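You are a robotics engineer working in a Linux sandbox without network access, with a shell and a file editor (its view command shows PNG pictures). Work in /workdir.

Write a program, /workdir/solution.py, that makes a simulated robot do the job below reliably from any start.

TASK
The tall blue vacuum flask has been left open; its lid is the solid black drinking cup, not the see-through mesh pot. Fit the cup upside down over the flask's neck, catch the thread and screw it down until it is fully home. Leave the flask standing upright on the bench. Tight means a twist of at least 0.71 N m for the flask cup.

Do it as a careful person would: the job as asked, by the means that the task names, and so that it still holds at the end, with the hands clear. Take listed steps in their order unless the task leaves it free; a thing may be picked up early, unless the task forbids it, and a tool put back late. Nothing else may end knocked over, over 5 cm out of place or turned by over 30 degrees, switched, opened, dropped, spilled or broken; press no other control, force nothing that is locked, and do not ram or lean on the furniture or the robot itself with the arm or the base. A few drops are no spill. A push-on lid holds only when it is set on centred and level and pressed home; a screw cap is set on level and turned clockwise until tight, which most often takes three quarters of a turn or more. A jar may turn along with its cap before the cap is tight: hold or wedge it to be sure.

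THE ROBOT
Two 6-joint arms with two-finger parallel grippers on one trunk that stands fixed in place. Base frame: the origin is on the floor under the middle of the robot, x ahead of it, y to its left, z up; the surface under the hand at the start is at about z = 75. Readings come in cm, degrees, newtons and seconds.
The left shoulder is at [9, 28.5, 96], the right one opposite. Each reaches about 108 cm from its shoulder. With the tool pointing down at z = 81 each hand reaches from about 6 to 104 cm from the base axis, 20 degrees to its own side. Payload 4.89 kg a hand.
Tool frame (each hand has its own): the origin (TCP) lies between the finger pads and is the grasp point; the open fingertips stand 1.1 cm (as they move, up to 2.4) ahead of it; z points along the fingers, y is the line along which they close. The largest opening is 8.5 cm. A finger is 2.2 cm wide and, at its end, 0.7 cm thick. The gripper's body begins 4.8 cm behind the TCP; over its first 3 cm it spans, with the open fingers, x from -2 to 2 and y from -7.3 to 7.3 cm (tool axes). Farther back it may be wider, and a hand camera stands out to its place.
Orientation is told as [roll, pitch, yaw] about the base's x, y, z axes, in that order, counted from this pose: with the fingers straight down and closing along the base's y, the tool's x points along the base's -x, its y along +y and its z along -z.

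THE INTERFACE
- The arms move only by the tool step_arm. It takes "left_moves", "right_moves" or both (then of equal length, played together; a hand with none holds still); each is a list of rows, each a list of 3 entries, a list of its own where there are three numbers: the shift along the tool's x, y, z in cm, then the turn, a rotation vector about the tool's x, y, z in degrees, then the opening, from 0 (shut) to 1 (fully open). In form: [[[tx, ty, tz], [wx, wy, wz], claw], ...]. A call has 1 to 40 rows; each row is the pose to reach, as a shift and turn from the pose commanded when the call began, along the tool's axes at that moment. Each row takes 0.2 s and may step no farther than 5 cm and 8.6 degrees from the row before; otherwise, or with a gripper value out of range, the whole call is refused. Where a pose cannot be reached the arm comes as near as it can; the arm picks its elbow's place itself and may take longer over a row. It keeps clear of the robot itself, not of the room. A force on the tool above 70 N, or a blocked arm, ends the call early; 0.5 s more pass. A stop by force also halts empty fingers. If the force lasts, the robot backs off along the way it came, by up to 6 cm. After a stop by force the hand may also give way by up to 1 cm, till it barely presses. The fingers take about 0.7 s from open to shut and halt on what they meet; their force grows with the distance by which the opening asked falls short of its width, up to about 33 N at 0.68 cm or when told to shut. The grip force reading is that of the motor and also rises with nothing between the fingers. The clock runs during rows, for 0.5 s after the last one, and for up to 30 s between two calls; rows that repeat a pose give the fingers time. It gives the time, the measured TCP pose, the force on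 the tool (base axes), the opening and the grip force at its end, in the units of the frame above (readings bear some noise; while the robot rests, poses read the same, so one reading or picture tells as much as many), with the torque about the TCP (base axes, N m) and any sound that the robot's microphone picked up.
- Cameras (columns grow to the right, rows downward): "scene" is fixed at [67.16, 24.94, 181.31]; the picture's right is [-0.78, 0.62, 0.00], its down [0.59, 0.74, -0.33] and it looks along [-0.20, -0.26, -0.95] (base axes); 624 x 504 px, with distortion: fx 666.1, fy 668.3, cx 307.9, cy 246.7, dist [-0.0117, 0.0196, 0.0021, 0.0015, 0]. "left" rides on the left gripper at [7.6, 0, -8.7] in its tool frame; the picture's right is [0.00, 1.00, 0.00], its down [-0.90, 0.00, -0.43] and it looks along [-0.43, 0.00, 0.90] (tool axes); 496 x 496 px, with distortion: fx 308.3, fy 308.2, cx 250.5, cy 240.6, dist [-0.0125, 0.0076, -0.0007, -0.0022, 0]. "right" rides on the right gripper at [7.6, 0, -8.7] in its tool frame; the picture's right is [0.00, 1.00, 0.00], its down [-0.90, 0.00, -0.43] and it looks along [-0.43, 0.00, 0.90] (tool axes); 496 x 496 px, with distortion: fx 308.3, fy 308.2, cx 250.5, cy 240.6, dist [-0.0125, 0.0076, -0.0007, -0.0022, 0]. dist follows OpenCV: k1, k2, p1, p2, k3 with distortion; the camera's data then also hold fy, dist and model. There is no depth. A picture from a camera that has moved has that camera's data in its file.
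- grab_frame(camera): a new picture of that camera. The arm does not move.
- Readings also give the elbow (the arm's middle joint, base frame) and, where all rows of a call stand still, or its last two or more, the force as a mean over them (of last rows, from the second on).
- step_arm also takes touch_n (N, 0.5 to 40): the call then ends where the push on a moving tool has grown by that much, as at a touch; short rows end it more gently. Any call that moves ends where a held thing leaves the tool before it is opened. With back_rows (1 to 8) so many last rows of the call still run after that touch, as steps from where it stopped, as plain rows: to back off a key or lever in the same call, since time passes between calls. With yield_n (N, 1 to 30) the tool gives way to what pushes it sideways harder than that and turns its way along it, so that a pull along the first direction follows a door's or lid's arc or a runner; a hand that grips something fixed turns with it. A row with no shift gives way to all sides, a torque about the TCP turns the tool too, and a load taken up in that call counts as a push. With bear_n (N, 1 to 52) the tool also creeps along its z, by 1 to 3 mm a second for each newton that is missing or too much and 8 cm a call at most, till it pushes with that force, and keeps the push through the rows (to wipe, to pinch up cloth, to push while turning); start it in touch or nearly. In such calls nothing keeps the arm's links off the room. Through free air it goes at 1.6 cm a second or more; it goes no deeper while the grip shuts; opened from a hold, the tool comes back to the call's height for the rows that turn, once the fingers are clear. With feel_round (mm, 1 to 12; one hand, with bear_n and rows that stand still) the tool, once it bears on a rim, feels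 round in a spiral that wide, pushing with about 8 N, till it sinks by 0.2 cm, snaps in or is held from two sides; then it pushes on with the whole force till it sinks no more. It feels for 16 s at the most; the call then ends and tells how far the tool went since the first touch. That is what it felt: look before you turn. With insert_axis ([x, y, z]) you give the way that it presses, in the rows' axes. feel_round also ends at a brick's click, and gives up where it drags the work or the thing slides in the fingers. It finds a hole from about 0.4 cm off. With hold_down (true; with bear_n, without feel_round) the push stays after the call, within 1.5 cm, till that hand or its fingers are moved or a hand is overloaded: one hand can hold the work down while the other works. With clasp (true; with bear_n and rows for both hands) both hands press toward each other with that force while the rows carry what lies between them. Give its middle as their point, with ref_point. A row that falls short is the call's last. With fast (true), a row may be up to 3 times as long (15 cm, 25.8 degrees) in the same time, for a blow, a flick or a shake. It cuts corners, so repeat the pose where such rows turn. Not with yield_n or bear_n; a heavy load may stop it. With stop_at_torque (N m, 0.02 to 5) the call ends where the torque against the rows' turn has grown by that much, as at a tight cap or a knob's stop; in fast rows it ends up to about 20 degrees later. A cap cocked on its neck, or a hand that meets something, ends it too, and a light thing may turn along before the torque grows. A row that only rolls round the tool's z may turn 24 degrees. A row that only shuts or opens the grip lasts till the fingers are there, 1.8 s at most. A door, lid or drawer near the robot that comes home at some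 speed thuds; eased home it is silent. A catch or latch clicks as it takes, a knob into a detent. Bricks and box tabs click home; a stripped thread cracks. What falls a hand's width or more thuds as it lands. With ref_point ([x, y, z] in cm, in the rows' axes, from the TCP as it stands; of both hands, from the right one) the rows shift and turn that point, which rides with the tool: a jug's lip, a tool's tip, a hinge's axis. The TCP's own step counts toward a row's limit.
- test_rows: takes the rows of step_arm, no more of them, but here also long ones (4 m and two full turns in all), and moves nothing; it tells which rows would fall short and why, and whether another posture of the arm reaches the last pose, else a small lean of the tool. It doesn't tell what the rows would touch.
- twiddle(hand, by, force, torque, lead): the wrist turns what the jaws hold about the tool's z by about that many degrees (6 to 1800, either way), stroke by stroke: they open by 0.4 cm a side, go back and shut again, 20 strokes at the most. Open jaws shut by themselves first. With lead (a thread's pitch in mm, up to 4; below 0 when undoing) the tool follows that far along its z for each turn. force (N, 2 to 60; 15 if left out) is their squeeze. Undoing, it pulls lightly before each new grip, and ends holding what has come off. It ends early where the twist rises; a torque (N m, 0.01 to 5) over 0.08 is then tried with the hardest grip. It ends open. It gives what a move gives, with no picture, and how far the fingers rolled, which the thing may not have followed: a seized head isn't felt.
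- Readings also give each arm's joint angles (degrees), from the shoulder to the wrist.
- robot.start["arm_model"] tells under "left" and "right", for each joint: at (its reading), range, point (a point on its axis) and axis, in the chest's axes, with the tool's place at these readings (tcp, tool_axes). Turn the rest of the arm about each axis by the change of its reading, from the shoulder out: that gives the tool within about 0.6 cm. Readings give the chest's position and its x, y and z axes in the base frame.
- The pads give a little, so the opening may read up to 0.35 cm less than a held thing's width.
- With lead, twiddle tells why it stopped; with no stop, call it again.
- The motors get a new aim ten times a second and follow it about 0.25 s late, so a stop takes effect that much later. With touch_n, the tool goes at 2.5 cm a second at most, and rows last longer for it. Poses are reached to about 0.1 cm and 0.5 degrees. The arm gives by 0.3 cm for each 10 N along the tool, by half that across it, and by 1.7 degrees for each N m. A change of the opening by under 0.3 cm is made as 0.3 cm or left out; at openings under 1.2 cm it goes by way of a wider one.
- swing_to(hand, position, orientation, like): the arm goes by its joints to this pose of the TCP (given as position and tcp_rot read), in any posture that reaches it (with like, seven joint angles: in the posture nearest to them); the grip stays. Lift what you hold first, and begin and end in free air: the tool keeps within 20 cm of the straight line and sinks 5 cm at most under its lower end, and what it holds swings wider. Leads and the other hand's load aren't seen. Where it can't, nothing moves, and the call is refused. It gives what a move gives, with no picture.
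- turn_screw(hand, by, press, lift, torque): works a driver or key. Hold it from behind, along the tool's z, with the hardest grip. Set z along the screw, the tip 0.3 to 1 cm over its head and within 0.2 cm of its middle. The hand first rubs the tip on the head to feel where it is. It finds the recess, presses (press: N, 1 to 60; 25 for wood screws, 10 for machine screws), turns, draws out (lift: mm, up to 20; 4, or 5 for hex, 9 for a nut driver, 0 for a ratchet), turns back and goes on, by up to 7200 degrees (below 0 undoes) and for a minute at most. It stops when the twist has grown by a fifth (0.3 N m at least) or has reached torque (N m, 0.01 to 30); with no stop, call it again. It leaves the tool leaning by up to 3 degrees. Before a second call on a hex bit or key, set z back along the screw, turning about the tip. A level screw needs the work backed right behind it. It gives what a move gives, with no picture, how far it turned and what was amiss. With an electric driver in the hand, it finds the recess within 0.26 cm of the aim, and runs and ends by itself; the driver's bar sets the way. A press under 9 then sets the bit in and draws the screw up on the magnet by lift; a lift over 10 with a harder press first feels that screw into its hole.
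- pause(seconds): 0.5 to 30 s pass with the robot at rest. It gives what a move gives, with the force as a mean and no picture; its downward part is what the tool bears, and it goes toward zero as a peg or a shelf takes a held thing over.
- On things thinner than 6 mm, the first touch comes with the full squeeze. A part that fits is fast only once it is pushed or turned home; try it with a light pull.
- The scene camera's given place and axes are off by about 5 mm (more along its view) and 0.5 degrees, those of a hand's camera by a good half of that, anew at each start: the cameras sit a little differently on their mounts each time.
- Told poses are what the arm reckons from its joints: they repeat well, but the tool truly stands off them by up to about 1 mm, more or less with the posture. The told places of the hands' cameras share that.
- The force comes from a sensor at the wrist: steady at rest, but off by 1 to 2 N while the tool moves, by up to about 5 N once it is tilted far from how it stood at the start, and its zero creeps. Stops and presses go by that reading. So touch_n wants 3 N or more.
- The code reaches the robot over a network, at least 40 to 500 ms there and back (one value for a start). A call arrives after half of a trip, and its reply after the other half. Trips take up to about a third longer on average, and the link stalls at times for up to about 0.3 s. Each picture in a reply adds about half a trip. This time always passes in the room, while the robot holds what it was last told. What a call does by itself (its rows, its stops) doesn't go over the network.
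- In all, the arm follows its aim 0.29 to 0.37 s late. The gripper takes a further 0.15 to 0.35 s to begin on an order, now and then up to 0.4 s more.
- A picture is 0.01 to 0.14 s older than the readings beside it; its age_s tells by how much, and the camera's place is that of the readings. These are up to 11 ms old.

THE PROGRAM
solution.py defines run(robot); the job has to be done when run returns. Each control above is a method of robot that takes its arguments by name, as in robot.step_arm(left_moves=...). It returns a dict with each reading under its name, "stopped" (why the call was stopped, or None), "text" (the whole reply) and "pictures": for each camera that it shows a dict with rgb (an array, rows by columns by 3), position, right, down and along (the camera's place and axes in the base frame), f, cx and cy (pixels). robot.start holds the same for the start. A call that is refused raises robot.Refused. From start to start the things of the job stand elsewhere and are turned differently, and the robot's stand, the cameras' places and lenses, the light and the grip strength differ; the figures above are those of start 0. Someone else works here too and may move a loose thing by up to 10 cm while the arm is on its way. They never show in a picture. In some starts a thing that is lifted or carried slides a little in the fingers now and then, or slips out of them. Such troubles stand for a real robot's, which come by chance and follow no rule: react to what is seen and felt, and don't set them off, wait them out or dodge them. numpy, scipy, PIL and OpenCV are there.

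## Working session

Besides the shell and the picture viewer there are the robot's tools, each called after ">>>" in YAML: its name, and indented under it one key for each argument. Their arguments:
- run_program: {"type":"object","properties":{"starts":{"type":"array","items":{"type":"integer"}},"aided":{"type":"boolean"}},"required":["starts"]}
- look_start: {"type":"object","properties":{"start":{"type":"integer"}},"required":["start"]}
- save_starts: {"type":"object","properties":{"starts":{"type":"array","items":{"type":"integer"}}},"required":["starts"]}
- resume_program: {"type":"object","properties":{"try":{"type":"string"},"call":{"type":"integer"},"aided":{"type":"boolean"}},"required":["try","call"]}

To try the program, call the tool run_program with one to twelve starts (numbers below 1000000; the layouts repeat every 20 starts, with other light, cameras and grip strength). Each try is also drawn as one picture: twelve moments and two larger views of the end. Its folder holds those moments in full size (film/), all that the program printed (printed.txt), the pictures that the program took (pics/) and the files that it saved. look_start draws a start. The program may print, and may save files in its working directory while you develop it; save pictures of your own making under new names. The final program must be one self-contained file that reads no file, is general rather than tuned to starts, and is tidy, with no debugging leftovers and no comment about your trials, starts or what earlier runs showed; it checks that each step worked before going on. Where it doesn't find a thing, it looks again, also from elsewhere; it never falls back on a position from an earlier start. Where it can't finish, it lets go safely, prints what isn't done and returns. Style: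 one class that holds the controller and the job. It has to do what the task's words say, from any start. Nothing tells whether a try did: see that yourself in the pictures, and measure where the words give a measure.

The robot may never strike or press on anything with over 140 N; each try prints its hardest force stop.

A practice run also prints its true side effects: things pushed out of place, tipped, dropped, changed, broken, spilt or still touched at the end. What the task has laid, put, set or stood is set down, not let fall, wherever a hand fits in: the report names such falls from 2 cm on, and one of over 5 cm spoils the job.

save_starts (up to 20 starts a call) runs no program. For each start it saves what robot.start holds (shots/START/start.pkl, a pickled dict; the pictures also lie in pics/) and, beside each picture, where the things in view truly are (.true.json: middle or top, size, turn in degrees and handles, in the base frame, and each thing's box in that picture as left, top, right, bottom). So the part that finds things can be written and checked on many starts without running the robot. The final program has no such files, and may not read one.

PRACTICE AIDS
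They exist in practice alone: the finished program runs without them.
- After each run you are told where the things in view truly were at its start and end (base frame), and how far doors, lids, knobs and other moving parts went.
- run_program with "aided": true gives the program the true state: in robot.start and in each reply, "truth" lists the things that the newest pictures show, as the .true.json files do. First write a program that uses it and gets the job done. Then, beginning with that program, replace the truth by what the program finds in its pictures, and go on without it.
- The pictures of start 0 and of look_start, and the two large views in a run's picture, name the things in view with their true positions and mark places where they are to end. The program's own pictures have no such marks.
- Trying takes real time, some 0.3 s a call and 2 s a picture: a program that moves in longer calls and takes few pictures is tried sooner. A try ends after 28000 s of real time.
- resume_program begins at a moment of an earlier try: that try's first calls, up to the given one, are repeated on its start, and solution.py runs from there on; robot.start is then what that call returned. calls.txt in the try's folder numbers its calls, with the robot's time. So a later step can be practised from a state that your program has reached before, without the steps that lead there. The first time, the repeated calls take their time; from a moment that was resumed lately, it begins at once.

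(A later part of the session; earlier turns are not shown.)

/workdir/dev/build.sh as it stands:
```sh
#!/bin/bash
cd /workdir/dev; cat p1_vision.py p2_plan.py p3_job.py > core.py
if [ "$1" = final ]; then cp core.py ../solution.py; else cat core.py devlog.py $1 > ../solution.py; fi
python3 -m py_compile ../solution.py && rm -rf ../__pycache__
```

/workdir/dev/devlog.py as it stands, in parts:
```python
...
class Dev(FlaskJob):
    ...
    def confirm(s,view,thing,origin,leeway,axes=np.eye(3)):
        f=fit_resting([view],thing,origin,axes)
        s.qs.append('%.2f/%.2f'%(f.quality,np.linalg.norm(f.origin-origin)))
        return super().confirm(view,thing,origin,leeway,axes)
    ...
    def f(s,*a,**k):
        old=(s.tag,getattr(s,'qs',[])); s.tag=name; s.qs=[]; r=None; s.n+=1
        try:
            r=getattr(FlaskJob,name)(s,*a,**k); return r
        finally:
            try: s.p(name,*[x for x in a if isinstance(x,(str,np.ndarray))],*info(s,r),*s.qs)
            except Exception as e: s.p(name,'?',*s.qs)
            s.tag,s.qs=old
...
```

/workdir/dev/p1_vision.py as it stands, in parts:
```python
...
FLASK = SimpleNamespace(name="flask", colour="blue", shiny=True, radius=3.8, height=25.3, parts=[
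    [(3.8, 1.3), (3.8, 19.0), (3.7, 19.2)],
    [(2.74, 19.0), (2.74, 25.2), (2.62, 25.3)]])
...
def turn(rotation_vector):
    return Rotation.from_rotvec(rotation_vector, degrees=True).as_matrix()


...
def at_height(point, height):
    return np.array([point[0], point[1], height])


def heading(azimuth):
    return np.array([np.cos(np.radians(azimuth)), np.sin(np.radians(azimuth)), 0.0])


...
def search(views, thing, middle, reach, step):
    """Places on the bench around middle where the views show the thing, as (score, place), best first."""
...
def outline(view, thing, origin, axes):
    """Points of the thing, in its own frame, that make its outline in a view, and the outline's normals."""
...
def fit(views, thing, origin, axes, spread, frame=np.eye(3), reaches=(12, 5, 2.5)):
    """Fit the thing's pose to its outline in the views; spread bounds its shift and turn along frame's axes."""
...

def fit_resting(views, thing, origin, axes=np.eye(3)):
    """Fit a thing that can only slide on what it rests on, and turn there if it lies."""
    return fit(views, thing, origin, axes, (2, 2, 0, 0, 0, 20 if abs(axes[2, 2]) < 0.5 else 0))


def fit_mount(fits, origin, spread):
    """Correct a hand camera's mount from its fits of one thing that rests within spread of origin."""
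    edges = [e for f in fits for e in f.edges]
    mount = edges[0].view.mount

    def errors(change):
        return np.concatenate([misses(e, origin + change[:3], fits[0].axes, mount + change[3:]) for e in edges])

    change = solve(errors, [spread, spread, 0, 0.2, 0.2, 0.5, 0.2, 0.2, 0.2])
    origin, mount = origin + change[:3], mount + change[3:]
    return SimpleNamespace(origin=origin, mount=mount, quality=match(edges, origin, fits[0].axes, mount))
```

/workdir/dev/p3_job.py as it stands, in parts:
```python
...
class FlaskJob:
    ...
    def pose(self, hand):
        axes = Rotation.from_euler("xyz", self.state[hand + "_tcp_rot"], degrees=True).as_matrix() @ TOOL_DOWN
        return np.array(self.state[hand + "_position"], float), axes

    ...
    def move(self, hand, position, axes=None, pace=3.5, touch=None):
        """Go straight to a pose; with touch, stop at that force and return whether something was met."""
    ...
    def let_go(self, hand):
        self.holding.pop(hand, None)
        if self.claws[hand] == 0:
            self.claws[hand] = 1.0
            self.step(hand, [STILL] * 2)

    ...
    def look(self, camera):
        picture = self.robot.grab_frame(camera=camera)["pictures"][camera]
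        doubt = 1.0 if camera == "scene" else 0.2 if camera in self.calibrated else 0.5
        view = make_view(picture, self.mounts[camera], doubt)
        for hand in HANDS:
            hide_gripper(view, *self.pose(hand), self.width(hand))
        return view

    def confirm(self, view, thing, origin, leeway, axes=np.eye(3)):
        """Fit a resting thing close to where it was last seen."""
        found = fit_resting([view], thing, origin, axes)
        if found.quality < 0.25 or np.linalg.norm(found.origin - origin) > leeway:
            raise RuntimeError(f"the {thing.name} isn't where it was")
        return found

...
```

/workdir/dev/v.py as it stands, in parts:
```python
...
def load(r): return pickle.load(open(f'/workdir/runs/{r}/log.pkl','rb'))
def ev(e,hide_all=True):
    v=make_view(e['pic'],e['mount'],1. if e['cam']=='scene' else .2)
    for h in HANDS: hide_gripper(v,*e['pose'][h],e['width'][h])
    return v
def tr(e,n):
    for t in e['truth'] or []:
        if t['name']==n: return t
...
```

View /workdir/dev/t.png

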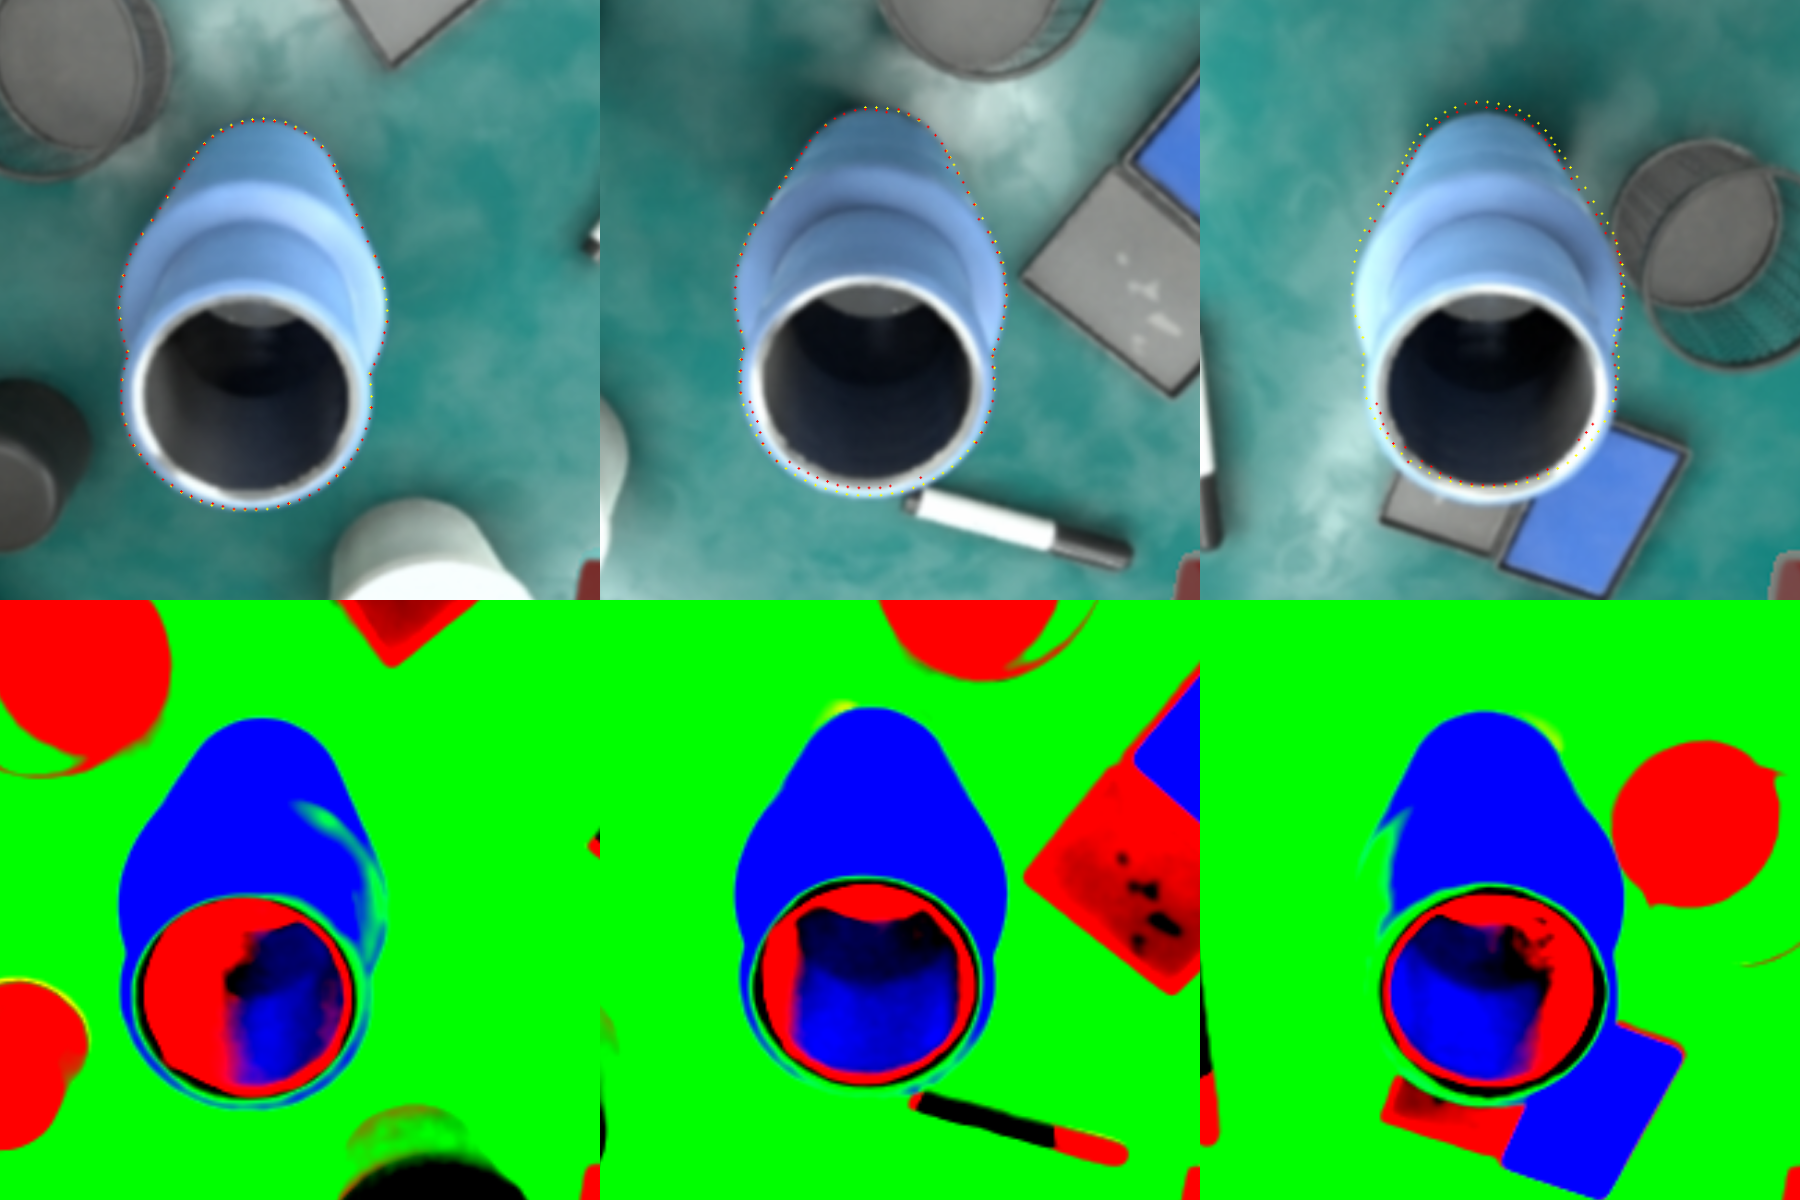

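```bash
cd /workdir/dev; python3 - <<'E'
p='p1_vision.py'; s=open(p).read()
old=s[s.index('def fit_resting'):s.index('def fit_mount')]
new='''def fit_resting(views, thing, origin, axes=np.eye(3), reaches=(12, 5, 2.5)):
    """Fit a thing that can only slide on what it rests on, and turn there if it lies."""
    return fit(views, thing, origin, axes, (2, 2, 0, 0, 0, 20 if abs(axes[2, 2]) < 0.5 else 0), reaches=reaches)


def fit_finely(views, thing, origin, axes=np.eye(3)):
    """Fit a resting thing, and again from close by in case the first fit took a rim or shadow for its outline."""
    first = fit_resting(views, thing, origin, axes)
    others = [fit_resting(views, thing, first.origin + 0.3 * heading(azimuth), first.axes, (3, 2.5))
              for azimuth in range(0, 360, 60)]
    return max([first] + others, key=lambda found: found.quality + 0.03 * (found is first))


'''
s=s.replace(old,new); open(p,'w').write(s)
p='p3_job.py'; s=open(p).read()
s=s.replace("found = fit_resting([view], thing, origin, axes)","found = fit_finely([view], thing, origin, axes)")
open(p,'w').write(s)
p='devlog.py'; s=open(p).read()
s=s.replace("f=fit_resting([view],thing,origin,axes)","f=fit_finely([view],thing,origin,axes)")
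open(p,'w').write(s)
E
./build.sh; python3 - <<'E'
from v import *; import glob,os
for r in sorted(os.path.basename(x) for x in glob.glob('/workdir/runs/01[124]_*')):
    L=[e for e in load(r) if e['tag']=='inspect_flask']; o=r
    for i in range(0,len(L),3):
        F=[]
        for e in L[i:i+3]:
            v=ev(e); near=search([v],FLASK,e['flask'],2.5,.25); F.append(fit_finely([v],FLASK,near[0][1]))
        m=fit_mount(F,F[1].origin,1.); t=at_height(tr(e,'vacuum flask')['centre'],75)
        o+=' | %s q%.2f e%.2f'%(' '.join('%.2f'%f.quality for f in F),m.quality,np.linalg.norm(m.origin-t))
    print(o)
E
cat > slip.py <<'E'


# ======== dev: emulated slip of the cup, once a run
_take=Dev.take_cup
def _slip(s):
    _take(s)
    if getattr(s,'slipped',0): return
    s.slipped=1
    rng=np.random.default_rng(int(abs(s.robot.start['right_position'][0]*100+s.robot.start['pictures']['scene']['position'][0]*1000))+SEED)
    h=s.turner; p,a=s.pose(h); u=rng.uniform(0,.5)
    s.move(h,at_height(p+(s.flask-p)*u,rng.uniform(106,108)),turn(heading(rng.uniform(0,360))*rng.uniform(8,35))@a)
    s.let_go(h); s.state=s.robot.pause(seconds=2); s.move(h,at_height(s.pose(h)[0],108),a); s.look('scene'); s.p('DROP',s.T.get('flask cup'))
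    raise RuntimeError('emulated slip')
Dev.take_cup=_slip
SEED=0
E
./build.sh slip.py
```

```text
011_start0 | 0.82 0.95 0.82 q0.92 e0.01 | 0.99 0.92 0.96 q0.95 e0.01
012_start21 | 0.62 0.61 0.61 q0.89 e0.12 | 0.86 0.81 0.91 q0.91 e0.06
012_start27 | 0.77 0.96 0.77 q0.84 e0.03 | 0.74 0.77 0.74 q0.87 e0.08
012_start29 | 0.93 0.94 0.86 q0.92 e0.02 | 0.95 0.97 1.00 q0.98 e0.01
012_start32 | 0.93 0.86 0.55 q0.76 e0.17 | 0.71 0.86 0.79 q0.79 e0.14 | 1.00 0.95 0.93 q0.96 e0.02
012_start34 | 0.90 0.83 0.87 q0.87 e0.03 | 1.00 0.96 1.00 q0.99 e0.04 | 0.79 0.89 0.88 q0.86 e0.07 | 1.00 0.94 1.00 q0.98 e0.02
012_start37 | 0.88 0.91 0.91 q0.92 e0.10 | 0.95 0.87 0.99 q0.94 e0.08
014_start32 | 0.94 0.86 0.54 q0.78 e0.19 | 1.00 0.95 0.94 q0.96 e0.03
```

>>> run_program:
  starts: [40,42,45,50]
  aided: true

```text
start 40: the program ran to its end; ended at 1064 s after 496 calls; force stops 0; side effects: none; picture: runs/015_start40/film.png
truly, at the start (base frame, cm): vacuum flask middle [65.0, 14.8, 87.6], turned 16.0 degrees; packing carton back flap middle [57.5, -30.6, 86.8], turned to 4.0 degrees (shut -90.0, open 60.0); packing carton right flap middle [67.3, -16.4, 86.3], turned to 5.0 degrees (shut -90.0, open 60.0); rubber stamp middle [46.0, 37.0, 78.9], turned -100.0 degrees; flask cup middle [60.0, -7.0, 78.3], turned 90.0 degrees; ink pad middle [50.0, 25.0, 75.8], turned -90.0 degrees
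truly, at the end (base frame, cm): vacuum flask middle [65.0, 14.9, 87.6], turned 13.0 degrees; packing carton back flap middle [57.5, -30.6, 86.8], turned to 4.0 degrees (shut -90.0, open 60.0); flask cup middle [65.0, 14.9, 98.2], turned -88.0 degrees; rubber stamp middle [46.0, 37.0, 78.9], turned -100.0 degrees; packing carton left flap middle [68.7, -43.8, 86.3], turned to 7.0 degrees (shut -90.0, open 60.0); job card middle [50.0, 51.0, 75.0], turned -94.0 degrees
truly, parts that move: packing carton back flap turns from -90 (shut) to 60 (open) degrees: 4 at the start, 4 to 4 on the way, 4 at the end; packing carton right flap turns from -90 (shut) to 60 (open) degrees: 5 at the start, 5 to 5 on the way, 5 at the end; packing carton left flap turns from -90 (shut) to 60 (open) degrees: 7 at the start, 7 to 7 on the way, 7 at the end; packing carton front flap turns from -90 (shut) to 60 (open) degrees: 6 at the start, 6 to 6 on the way, 6 at the end
se None
440.9 pick_cup 8.52 8.52 0.72/0.07 0.74/0.04 0.61/0.04
Setback: the left arm fell short of its aim.
470.8 inspect_flask right [0.03, 0.0] 0.88/0.58 0.98/0.49 0.85/0.61
486.9 inspect_flask left [0.1, -0.02] 0.97/0.50 0.95/0.55 0.91/0.59
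509.3 inspect_cup [48.64, 8.37, 75.0] [47.94, 9.07, 78.3] [0.0, 0.0, 1.0] q 0.31 true [72.1, 4.8, 78.7] -177.0 90
533.8 inspect_cup [72.5, 5.1, 75.0] [72.15, 4.84, 78.7] [-0.06, 1.0, 0.0] q 0.6 true [72.1, 4.8, 78.7] -177.0 90
533.8 plan_grasp left 363.67 0 1.21 False None
555.3 pick_cup 6.65 8.52 0.76/0.08 0.76/0.03 0.62/0.03
578.9 set_down left [44.8, -11.1, 78.7]
602.3 inspect_flask right [0.06, 0.02] 0.89/0.72 0.94/0.53 0.86/0.66
618.2 inspect_flask left [0.09, -0.01] 0.97/0.55 0.94/0.59 0.94/0.74
640.2 inspect_cup [48.62, 8.35, 75.0] [47.94, 9.12, 78.3] [0.0, 0.0, 1.0] q 0.28 true [44.8, -11.1, 78.7] -129.0 90
663.5 inspect_cup [44.73, -11.06, 75.0] [44.78, -11.09, 78.7] [-0.78, 0.63, 0.0] q 0.89 true [44.8, -11.1, 78.7] -129.0 90
663.5 plan_grasp left 321.22 0 0.41 False None
686.1 pick_cup 7.25 8.52 0.77/0.10 0.71/0.03 0.73/0.08
711.5 set_down left [44.1, -12.4, 78.7]
735.3 inspect_flask right [0.03, 0.04] 0.91/0.58 0.96/0.57 0.88/0.60
751.4 inspect_flask left [0.1, -0.01] 0.98/0.53 0.93/0.57 0.92/0.71
773.4 inspect_cup [48.61, 8.35, 75.0] [47.92, 9.06, 78.3] [0.0, 0.0, 1.0] q 0.34 true [44.1, -12.4, 78.7] -38.0 90
796.4 inspect_cup [44.01, -13.02, 75.0] [44.05, -12.39, 78.7] [-0.62, -0.79, 0.0] q 0.88 true [44.1, -12.4, 78.7] -38.0 90
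796.4 plan_grasp left -128.13 0 0.28 False 90.0
818.4 pick_cup 7.28 8.52 0.94/0.09 0.84/0.02 0.99/0.04
843.9 pass_cup 7.28
864.2 set_down right [45.0, -10.9, 78.3]
887.9 inspect_flask right [0.03, 0.02] 0.92/0.52 0.94/0.65 0.81/0.65
903.9 inspect_flask left [0.09, -0.02] 0.98/0.54 0.93/0.58 0.93/0.56
927.5 inspect_cup [45.18, -11.53, 75.0] [45.05, -10.9, 78.3] [0.0, 0.0, 1.0] q 0.92 true [45.0, -10.9, 78.3] 150.0 0
927.5 plan_grasp right 80 0 0.0 True None
927.5 plan_hold -100.0 False
950.2 hold_flask [0.05, -0.01] 7.36 0.98/0.02 1.00/0.02 0.96/0.01
950.2 plan_grasp right 80 0 0.0 True None
969.0 pick_cup 7.36 7.32 0.96/0.05 0.90/0.04 0.90/0.03
972.9 take_cup mouth[0.02 0.   3.84] true[ 0.05 -0.    3.89] tilt 0
979.5 aim_cup [-0.02, 0.02] mouth[ 0.08 -0.    3.58] true[0.03 0.03 3.81] tilt 0
986.2 seat_cup 20.59
1034.5 screw_cup 1.04 19.81 200:0.06 136:-0.36 3:0.31 4:0.54 4:0.76 3:0.84 3:1.03
1045.3 capped True
Done: the cup is screwed home on the flask with 1.04 N m.
1064.4 end

start 42: the program ran to its end; ended at 636 s after 274 calls; force stops 0; side effects: none; picture: runs/015_start42/film.png
truly, at the start (base frame, cm): vacuum flask middle [57.4, 12.9, 87.6], turned 53.0 degrees; packing carton back flap middle [52.5, -30.6, 86.8], turned to 4.0 degrees (shut -90.0, open 60.0); packing carton right flap middle [62.3, -16.4, 86.3], turned to 5.0 degrees (shut -90.0, open 60.0); packing carton front flap middle [73.7, -29.4, 86.7], turned to 6.0 degrees (shut -90.0, open 60.0); packing carton left flap middle [63.7, -43.8, 86.3], turned to 7.0 degrees (shut -90.0, open 60.0); flask cup middle [55.0, -7.0, 78.3], turned 90.0 degrees; packing carton middle [63.0, -30.0, 78.1], turned 93.0 degrees
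truly, at the end (base frame, cm): vacuum flask middle [57.4, 12.9, 87.6], turned 45.0 degrees; packing carton back flap middle [52.5, -30.6, 86.8], turned to 4.0 degrees (shut -90.0, open 60.0); flask cup middle [57.4, 12.9, 98.2], turned -136.0 degrees; packing carton left flap middle [63.7, -43.8, 86.3], turned to 7.0 degrees (shut -90.0, open 60.0); rubber stamp middle [41.0, 37.0, 78.9], turned -100.0 degrees; packing carton right flap middle [62.3, -16.4, 86.3], turned to 5.0 degrees (shut -90.0, open 60.0); ink pad middle [45.0, 25.0, 75.8], turned -90.0 degrees; job card middle [45.0, 51.0, 75.0], turned -94.0 degrees
truly, parts that move: packing carton back flap turns from -90 (shut) to 60 (open) degrees: 4 at the start, 4 to 4 on the way, 4 at the end; packing carton right flap turns from -90 (shut) to 60 (open) degrees: 5 at the start, 5 to 5 on the way, 5 at the end; packing carton front flap turns from -90 (shut) to 60 (open) degrees: 6 at the start, 6 to 6 on the way, 6 at the end; packing carton left flap turns from -90 (shut) to 60 (open) degrees: 7 at the start, 7 to 7 on the way, 7 at the end
1, 107.2] [40.7, -2.2, 78.7] 90
113.9 SOUND : thud
118.6 MOVED  flask cup [40.7, -2.2, 78.7] [38.9, -2.2, 78.7] 90
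118.6 DROP {'name': 'flask cup', 'centre': [38.9, -2.2, 78.7], 'size': [7.4, 7.2, 6.6], 'yaw': 180.0, 'tilt': 90, 'foot_top_z': [73.6, 83.8]}
Setback: emulated slip.
157.4 inspect_flask right [0.03, -0.03] 0.99/0.79 0.94/0.60 0.89/0.62
174.2 inspect_flask left [0.0, -0.0] 0.98/0.84 0.88/0.57 0.96/0.43
197.2 inspect_cup [44.53, 9.27, 75.0] [42.85, 9.16, 78.3] [0.0, 0.0, 1.0] q 0.27 true [38.9, -2.2, 78.7] 180.0 90
221.8 inspect_cup [38.91, -2.97, 75.0] [38.91, -2.19, 78.7] [0.0, 1.0, 0.0] q 0.85 true [38.9, -2.2, 78.7] 180.0 90
221.8 plan_grasp left 89.8 0 0.26 False 90.0
243.2 pick_cup 7.24 8.53 0.97/0.06 0.80/0.05 0.75/0.05
274.0 pass_cup 6.12
284.4 MOVED set_down flask cup [41.0, -11.2, 109.5] [45.2, -6.0, 78.3] 180
284.4 set_down right [45.2, -6.0, 78.3]
Setback: the cup slipped from the right hand.
317.0 inspect_flask right [0.02, 0.0] 0.94/0.75 0.98/0.66 0.90/0.55
334.0 inspect_flask left [0.0, -0.01] 0.99/0.81 0.90/0.54 0.97/0.55
356.7 inspect_cup [44.56, 9.24, 75.0] [42.83, 9.13, 78.3] [0.0, 0.0, 1.0] q 0.29 true [45.2, -6.0, 78.3] 114.0 180
380.8 inspect_cup [45.11, -6.66, 75.0] [45.23, -5.99, 78.3] [0.0, 0.0, -1.0] q 0.76 true [45.2, -6.0, 78.3] 114.0 180
380.8 plan_grasp left 20 0 0.25 False 180.0
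404.5 pick_cup 7.36 8.48 0.87/0.08 0.81/0.05 0.75/0.07
413.0 MOVED pass_cup flask cup [45.1, -6.0, 105.9] [59.6, -5.5, 78.3] 0
413.0 pass_cup 8.48
Setback: the cup slipped from the left hand.
442.8 inspect_flask right [0.02, -0.02] 0.99/0.60 0.95/0.69 0.85/0.55
460.1 inspect_flask left [0.02, -0.03] 0.91/0.78 0.89/0.54 0.96/0.56
486.4 inspect_cup [59.63, -5.54, 75.0] [59.57, -5.49, 78.3] [0.0, 0.0, 1.0] q 0.77 true [59.6, -5.5, 78.3] 66.0 0
486.4 plan_grasp right 40 0 0.01 True None
486.4 plan_hold -105.0 False
511.2 hold_flask [0.01, -0.03] 7.24 0.98/0.10 1.00/0.08 1.00/0.05
511.2 plan_grasp right 40 0 0.01 True None
532.2 pick_cup 7.24 7.2 0.82/0.02 0.67/0.13 0.83/0.14
536.3 take_cup mouth[-0.02  0.    3.8 ] true[-0.02  0.05  3.84] tilt 0
544.4 aim_cup [-0.0, -0.01] mouth[ 0.12 -0.    4.43] true[0.04 0.03 4.57] tilt 0
552.5 STOP seat_cup stopped in row 5 (right hand): it sank and bears again, or is held from two sides; the commanded pose is now t
555.0 seat_cup 20.43
604.4 screw_cup 1.05 19.87 200:0.06 138:-0.42 2:0.46 4:0.41 4:0.57 4:0.81 3:0.85 3:1.05
615.9 capped True
Done: the cup is screwed home on the flask with 1.05 N m.
636.2 end

start 45: the program ran to its end; ended at 740 s after 333 calls; force stops 0; side effects: none; picture: runs/015_start45/film.png
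truly, at the start (base frame, cm): vacuum flask middle [57.3, 12.0, 87.6], turned 130.0 degrees; packing carton right flap middle [62.3, -16.4, 86.3], turned to 5.0 degrees (shut -90.0, open 60.0); packing carton back flap middle [52.5, -30.6, 86.8], turned to 4.0 degrees (shut -90.0, open 60.0); flask cup middle [55.0, -7.0, 78.3], turned 90.0 degrees; pen pot middle [43.0, 9.0, 79.9], turned 90.0 degrees; rubber stamp middle [41.0, 37.0, 78.9], turned -100.0 degrees; ink pad middle [45.0, 25.0, 75.8], turned -90.0 degrees; packing carton front flap middle [73.7, -29.4, 86.7], turned to 6.0 degrees (shut -90.0, open 60.0); marker pen middle [63.0, 29.0, 75.9], turned 110.0 degrees
truly, at the end (base frame, cm): vacuum flask middle [57.3, 12.0, 87.6], turned 107.0 degrees; packing carton back flap middle [52.5, -30.6, 86.8], turned to 4.0 degrees (shut -90.0, open 60.0); flask cup middle [57.3, 12.0, 98.2], turned -157.0 degrees; packing carton left flap middle [63.7, -43.8, 86.3], turned to 7.0 degrees (shut -90.0, open 60.0); rubber stamp middle [41.0, 37.0, 78.9], turned -100.0 degrees; packing carton right flap middle [62.3, -16.4, 86.3], turned to 5.0 degrees (shut -90.0, open 60.0); ink pad middle [45.0, 25.0, 75.8], turned -90.0 degrees
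truly, parts that move: packing carton right flap turns from -90 (shut) to 60 (open) degrees: 5 at the start, 5 to 5 on the way, 5 at the end; packing carton back flap turns from -90 (shut) to 60 (open) degrees: 4 at the start, 4 to 4 on the way, 4 at the end; packing carton front flap turns from -90 (shut) to 60 (open) degrees: 6 at the start, 6 to 6 on the way, 6 at the end; packing carton left flap turns from -90 (shut) to 60 (open) degrees: 7 at the start, 7 to 7 on the way, 7 at the end
 left [0.05, -0.05] 0.99/0.74 0.89/0.55 0.86/0.55
187.7 inspect_cup [48.59, 4.28, 75.0] [49.13, 5.38, 78.3] [0.0, 0.0, -1.0] q 0.52 true [49.0, 5.4, 78.3] -51.0 180
187.7 plan_grasp left 20 15 0.37 False 195.0
202.8 pick_cup 8.52 8.48 0.57/0.04 0.55/0.08 0.58/0.09
Setback: something stands in the way to the cup.
232.2 inspect_flask right [0.08, -0.08] 0.94/0.65 1.00/0.58 0.85/0.54
248.4 inspect_flask left [0.07, -0.05] 1.00/0.74 0.87/0.55 0.90/0.58
270.4 inspect_cup [42.99, 9.7, 75.0] [42.69, 9.87, 78.3] [0.0, 0.0, 1.0] q 0.31 true [49.0, 5.4, 78.3] -51.0 180
294.2 inspect_cup [48.59, 4.26, 75.0] [49.11, 5.34, 78.3] [0.0, 0.0, -1.0] q 0.5 true [49.0, 5.4, 78.3] -51.0 180
294.2 plan_grasp left 170 -15 0.39 False 165.0
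318.4 pick_cup 7.36 8.48 0.78/0.03 0.81/0.03 0.77/0.01
320.8 MOVED  pen pot [42.9, 9.9, 79.9] [42.1, 10.1, 79.9] 0
347.1 pass_cup 7.36
357.8 MOVED set_down flask cup [44.5, -7.3, 112.1] [35.1, -21.1, 78.3] 180
357.8 set_down right [35.1, -21.1, 78.3]
Setback: the cup slipped from the right hand.
387.1 inspect_flask right [0.07, -0.06] 0.91/0.57 0.99/0.55 0.86/0.52
403.6 inspect_flask left [0.07, -0.07] 0.98/0.78 0.88/0.75 0.91/0.57
426.4 inspect_cup [42.1, 9.86, 75.0] [41.97, 10.14, 78.3] [0.0, 0.0, 1.0] q 0.33 true [35.1, -21.1, 78.3] -175.0 180
449.9 inspect_cup [35.09, -20.4, 75.0] [35.14, -21.11, 78.3] [0.0, 0.0, -1.0] q 0.66 true [35.1, -21.1, 78.3] -175.0 180
449.9 plan_grasp left 60 0 0.26 False 180.0
474.4 pick_cup 7.24 8.52 0.85/0.03 0.82/0.06 0.71/0.04
503.7 pass_cup 7.2
520.0 MOVED set_down flask cup [44.2, -7.6, 78.7] [44.0, -8.0, 78.3] 0
527.3 set_down right [44.0, -8.0, 78.3]
551.5 inspect_flask right [0.06, -0.07] 0.94/0.64 1.00/0.58 0.85/0.59
568.3 inspect_flask left [0.07, -0.06] 0.98/0.49 0.87/0.58 0.92/0.58
592.4 inspect_cup [43.66, -8.36, 75.0] [44.05, -8.03, 78.3] [0.0, 0.0, 1.0] q 0.85 true [44.0, -8.0, 78.3] 108.0 0
592.4 plan_grasp right 90 0 0.0 True None
592.4 plan_hold -120.0 False
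615.1 hold_flask [0.02, -0.03] 7.32 0.97/0.02 0.93/0.02 0.94/0.02
615.1 plan_grasp right 90 0 0.0 True None
634.8 pick_cup 7.32 7.32 0.88/0.07 0.90/0.03 0.94/0.02
638.7 take_cup mouth[ 0.04 -0.    3.74] true[0.03 0.05 3.83] tilt 0
645.3 aim_cup [0.07, -0.03] mouth[ 0.15 -0.    3.62] true[-0.01 -0.02  3.78] tilt 0
652.1 seat_cup 20.51
707.1 screw_cup 0.98 19.88 200:0.08 138:-0.42 2:0.44 3:0.62 4:0.78 2:0.91 3:0.86 4:0.73 3:0.57 3:0.46 3:0.38 3:0.63 2:0.96
720.1 capped True
Done: the cup is screwed home on the flask with 0.98 N m.
740.0 end

start 50: the program ran to its end; ended at 313 s after 147 calls; force stops 0; side effects: none; picture: runs/015_start50/film.png
truly, at the start (base frame, cm): vacuum flask middle [60.5, 14.9, 87.6], turned 129.0 degrees; packing carton right flap middle [62.3, -16.4, 86.3], turned to 5.0 degrees (shut -90.0, open 60.0); packing carton back flap middle [52.5, -30.6, 86.8], turned to 4.0 degrees (shut -90.0, open 60.0); packing carton front flap middle [73.7, -29.4, 86.7], turned to 6.0 degrees (shut -90.0, open 60.0); packing carton left flap middle [63.7, -43.8, 86.3], turned to 7.0 degrees (shut -90.0, open 60.0); flask cup middle [55.0, -7.0, 78.3], turned 90.0 degrees; packing carton middle [63.0, -30.0, 78.1], turned 93.0 degrees; rubber stamp middle [41.0, 37.0, 78.9], turned -100.0 degrees
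truly, at the end (base frame, cm): vacuum flask middle [60.6, 14.9, 87.6], turned 125.0 degrees; packing carton back flap middle [52.5, -30.6, 86.8], turned to 4.0 degrees (shut -90.0, open 60.0); flask cup middle [60.6, 14.9, 98.2], turned -160.0 degrees; packing carton left flap middle [63.7, -43.8, 86.3], turned to 7.0 degrees (shut -90.0, open 60.0); rubber stamp middle [41.0, 37.0, 78.9], turned -100.0 degrees; packing carton right flap middle [62.3, -16.4, 86.3], turned to 5.0 degrees (shut -90.0, open 60.0); job card middle [45.0, 51.0, 75.0], turned -94.0 degrees
truly, parts that move: packing carton right flap turns from -90 (shut) to 60 (open) degrees: 5 at the start, 5 to 5 on the way, 5 at the end; packing carton back flap turns from -90 (shut) to 60 (open) degrees: 4 at the start, 4 to 4 on the way, 4 at the end; packing carton front flap turns from -90 (shut) to 60 (open) degrees: 6 at the start, 6 to 6 on the way, 6 at the end; packing carton left flap turns from -90 (shut) to 60 (open) degrees: 7 at the start, 7 to 7 on the way, 7 at the end
 19.2 inspect_flask right [-0.01, -0.02] 0.69/0.48 0.68/0.40 0.63/0.54
 34.9 inspect_flask left [0.04, -0.05] 0.63/0.45 0.68/0.52 0.67/0.45
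 57.2 inspect_cup [54.85, -7.34, 75.0] [54.93, -7.03, 78.3] [0.0, 0.0, 1.0] q 0.87 true [55.0, -7.0, 78.3] 90.0 0
 57.2 plan_grasp right 50 0 0.01 True None
 57.2 plan_hold -100.0 False
 78.7 hold_flask [0.06, -0.05] 7.23 0.83/0.75 0.96/0.59 1.00/0.53
 78.7 plan_grasp right 50 0 0.01 True None
 97.2 pick_cup 7.23 7.36 0.84/0.11 0.66/0.06 0.88/0.18
100.9 take_cup mouth[-0.1   0.    3.86] true[-0.07 -0.06  3.81] tilt 0
104.5 MOVED  flask cup [57.2, 0.8, 106.9] [59.4, 2.8, 78.3] 0
104.5 SOUND : thud
109.3 DROP {'name': 'flask cup', 'centre': [59.4, 2.8, 78.3], 'size': [7.4, 7.2, 6.6], 'yaw': 81.0, 'tilt': 0, 'foot_top_z': [75.0, 81.6]}
Setback: emulated slip.
145.0 inspect_flask right [-0.01, -0.03] 0.88/0.57 0.96/0.51 0.91/0.62
160.5 inspect_flask left [0.05, -0.04] 0.70/0.57 0.70/0.53 0.75/0.55
183.6 inspect_cup [59.28, 2.75, 75.0] [59.35, 2.75, 78.3] [0.0, 0.0, 1.0] q 0.83 true [59.4, 2.8, 78.3] 81.0 0
183.6 plan_grasp right 90 0 0.0 True None
183.6 plan_hold -100.0 False
204.8 hold_flask [-0.04, 0.06] 7.23 0.75/0.57 0.89/0.49 0.97/0.57
204.8 plan_grasp right 90 0 0.0 True None
223.8 pick_cup 7.23 7.36 0.78/0.04 0.65/0.08 0.83/0.17
227.5 take_cup mouth[0.07 0.   3.78] true[0.01 0.04 3.8 ] tilt 0
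233.8 aim_cup [0.01, -0.01] mouth[-0.    0.    3.38] true[-0.03 -0.    3.8 ] tilt 0
240.3 seat_cup 20.73
283.3 screw_cup 1.03 19.84 200:0.07 137:-0.41 2:0.41 4:0.64 4:0.81 3:0.95 3:1.04
294.1 capped True
Done: the cup is screwed home on the flask with 1.03 N m.
312.8 end
```

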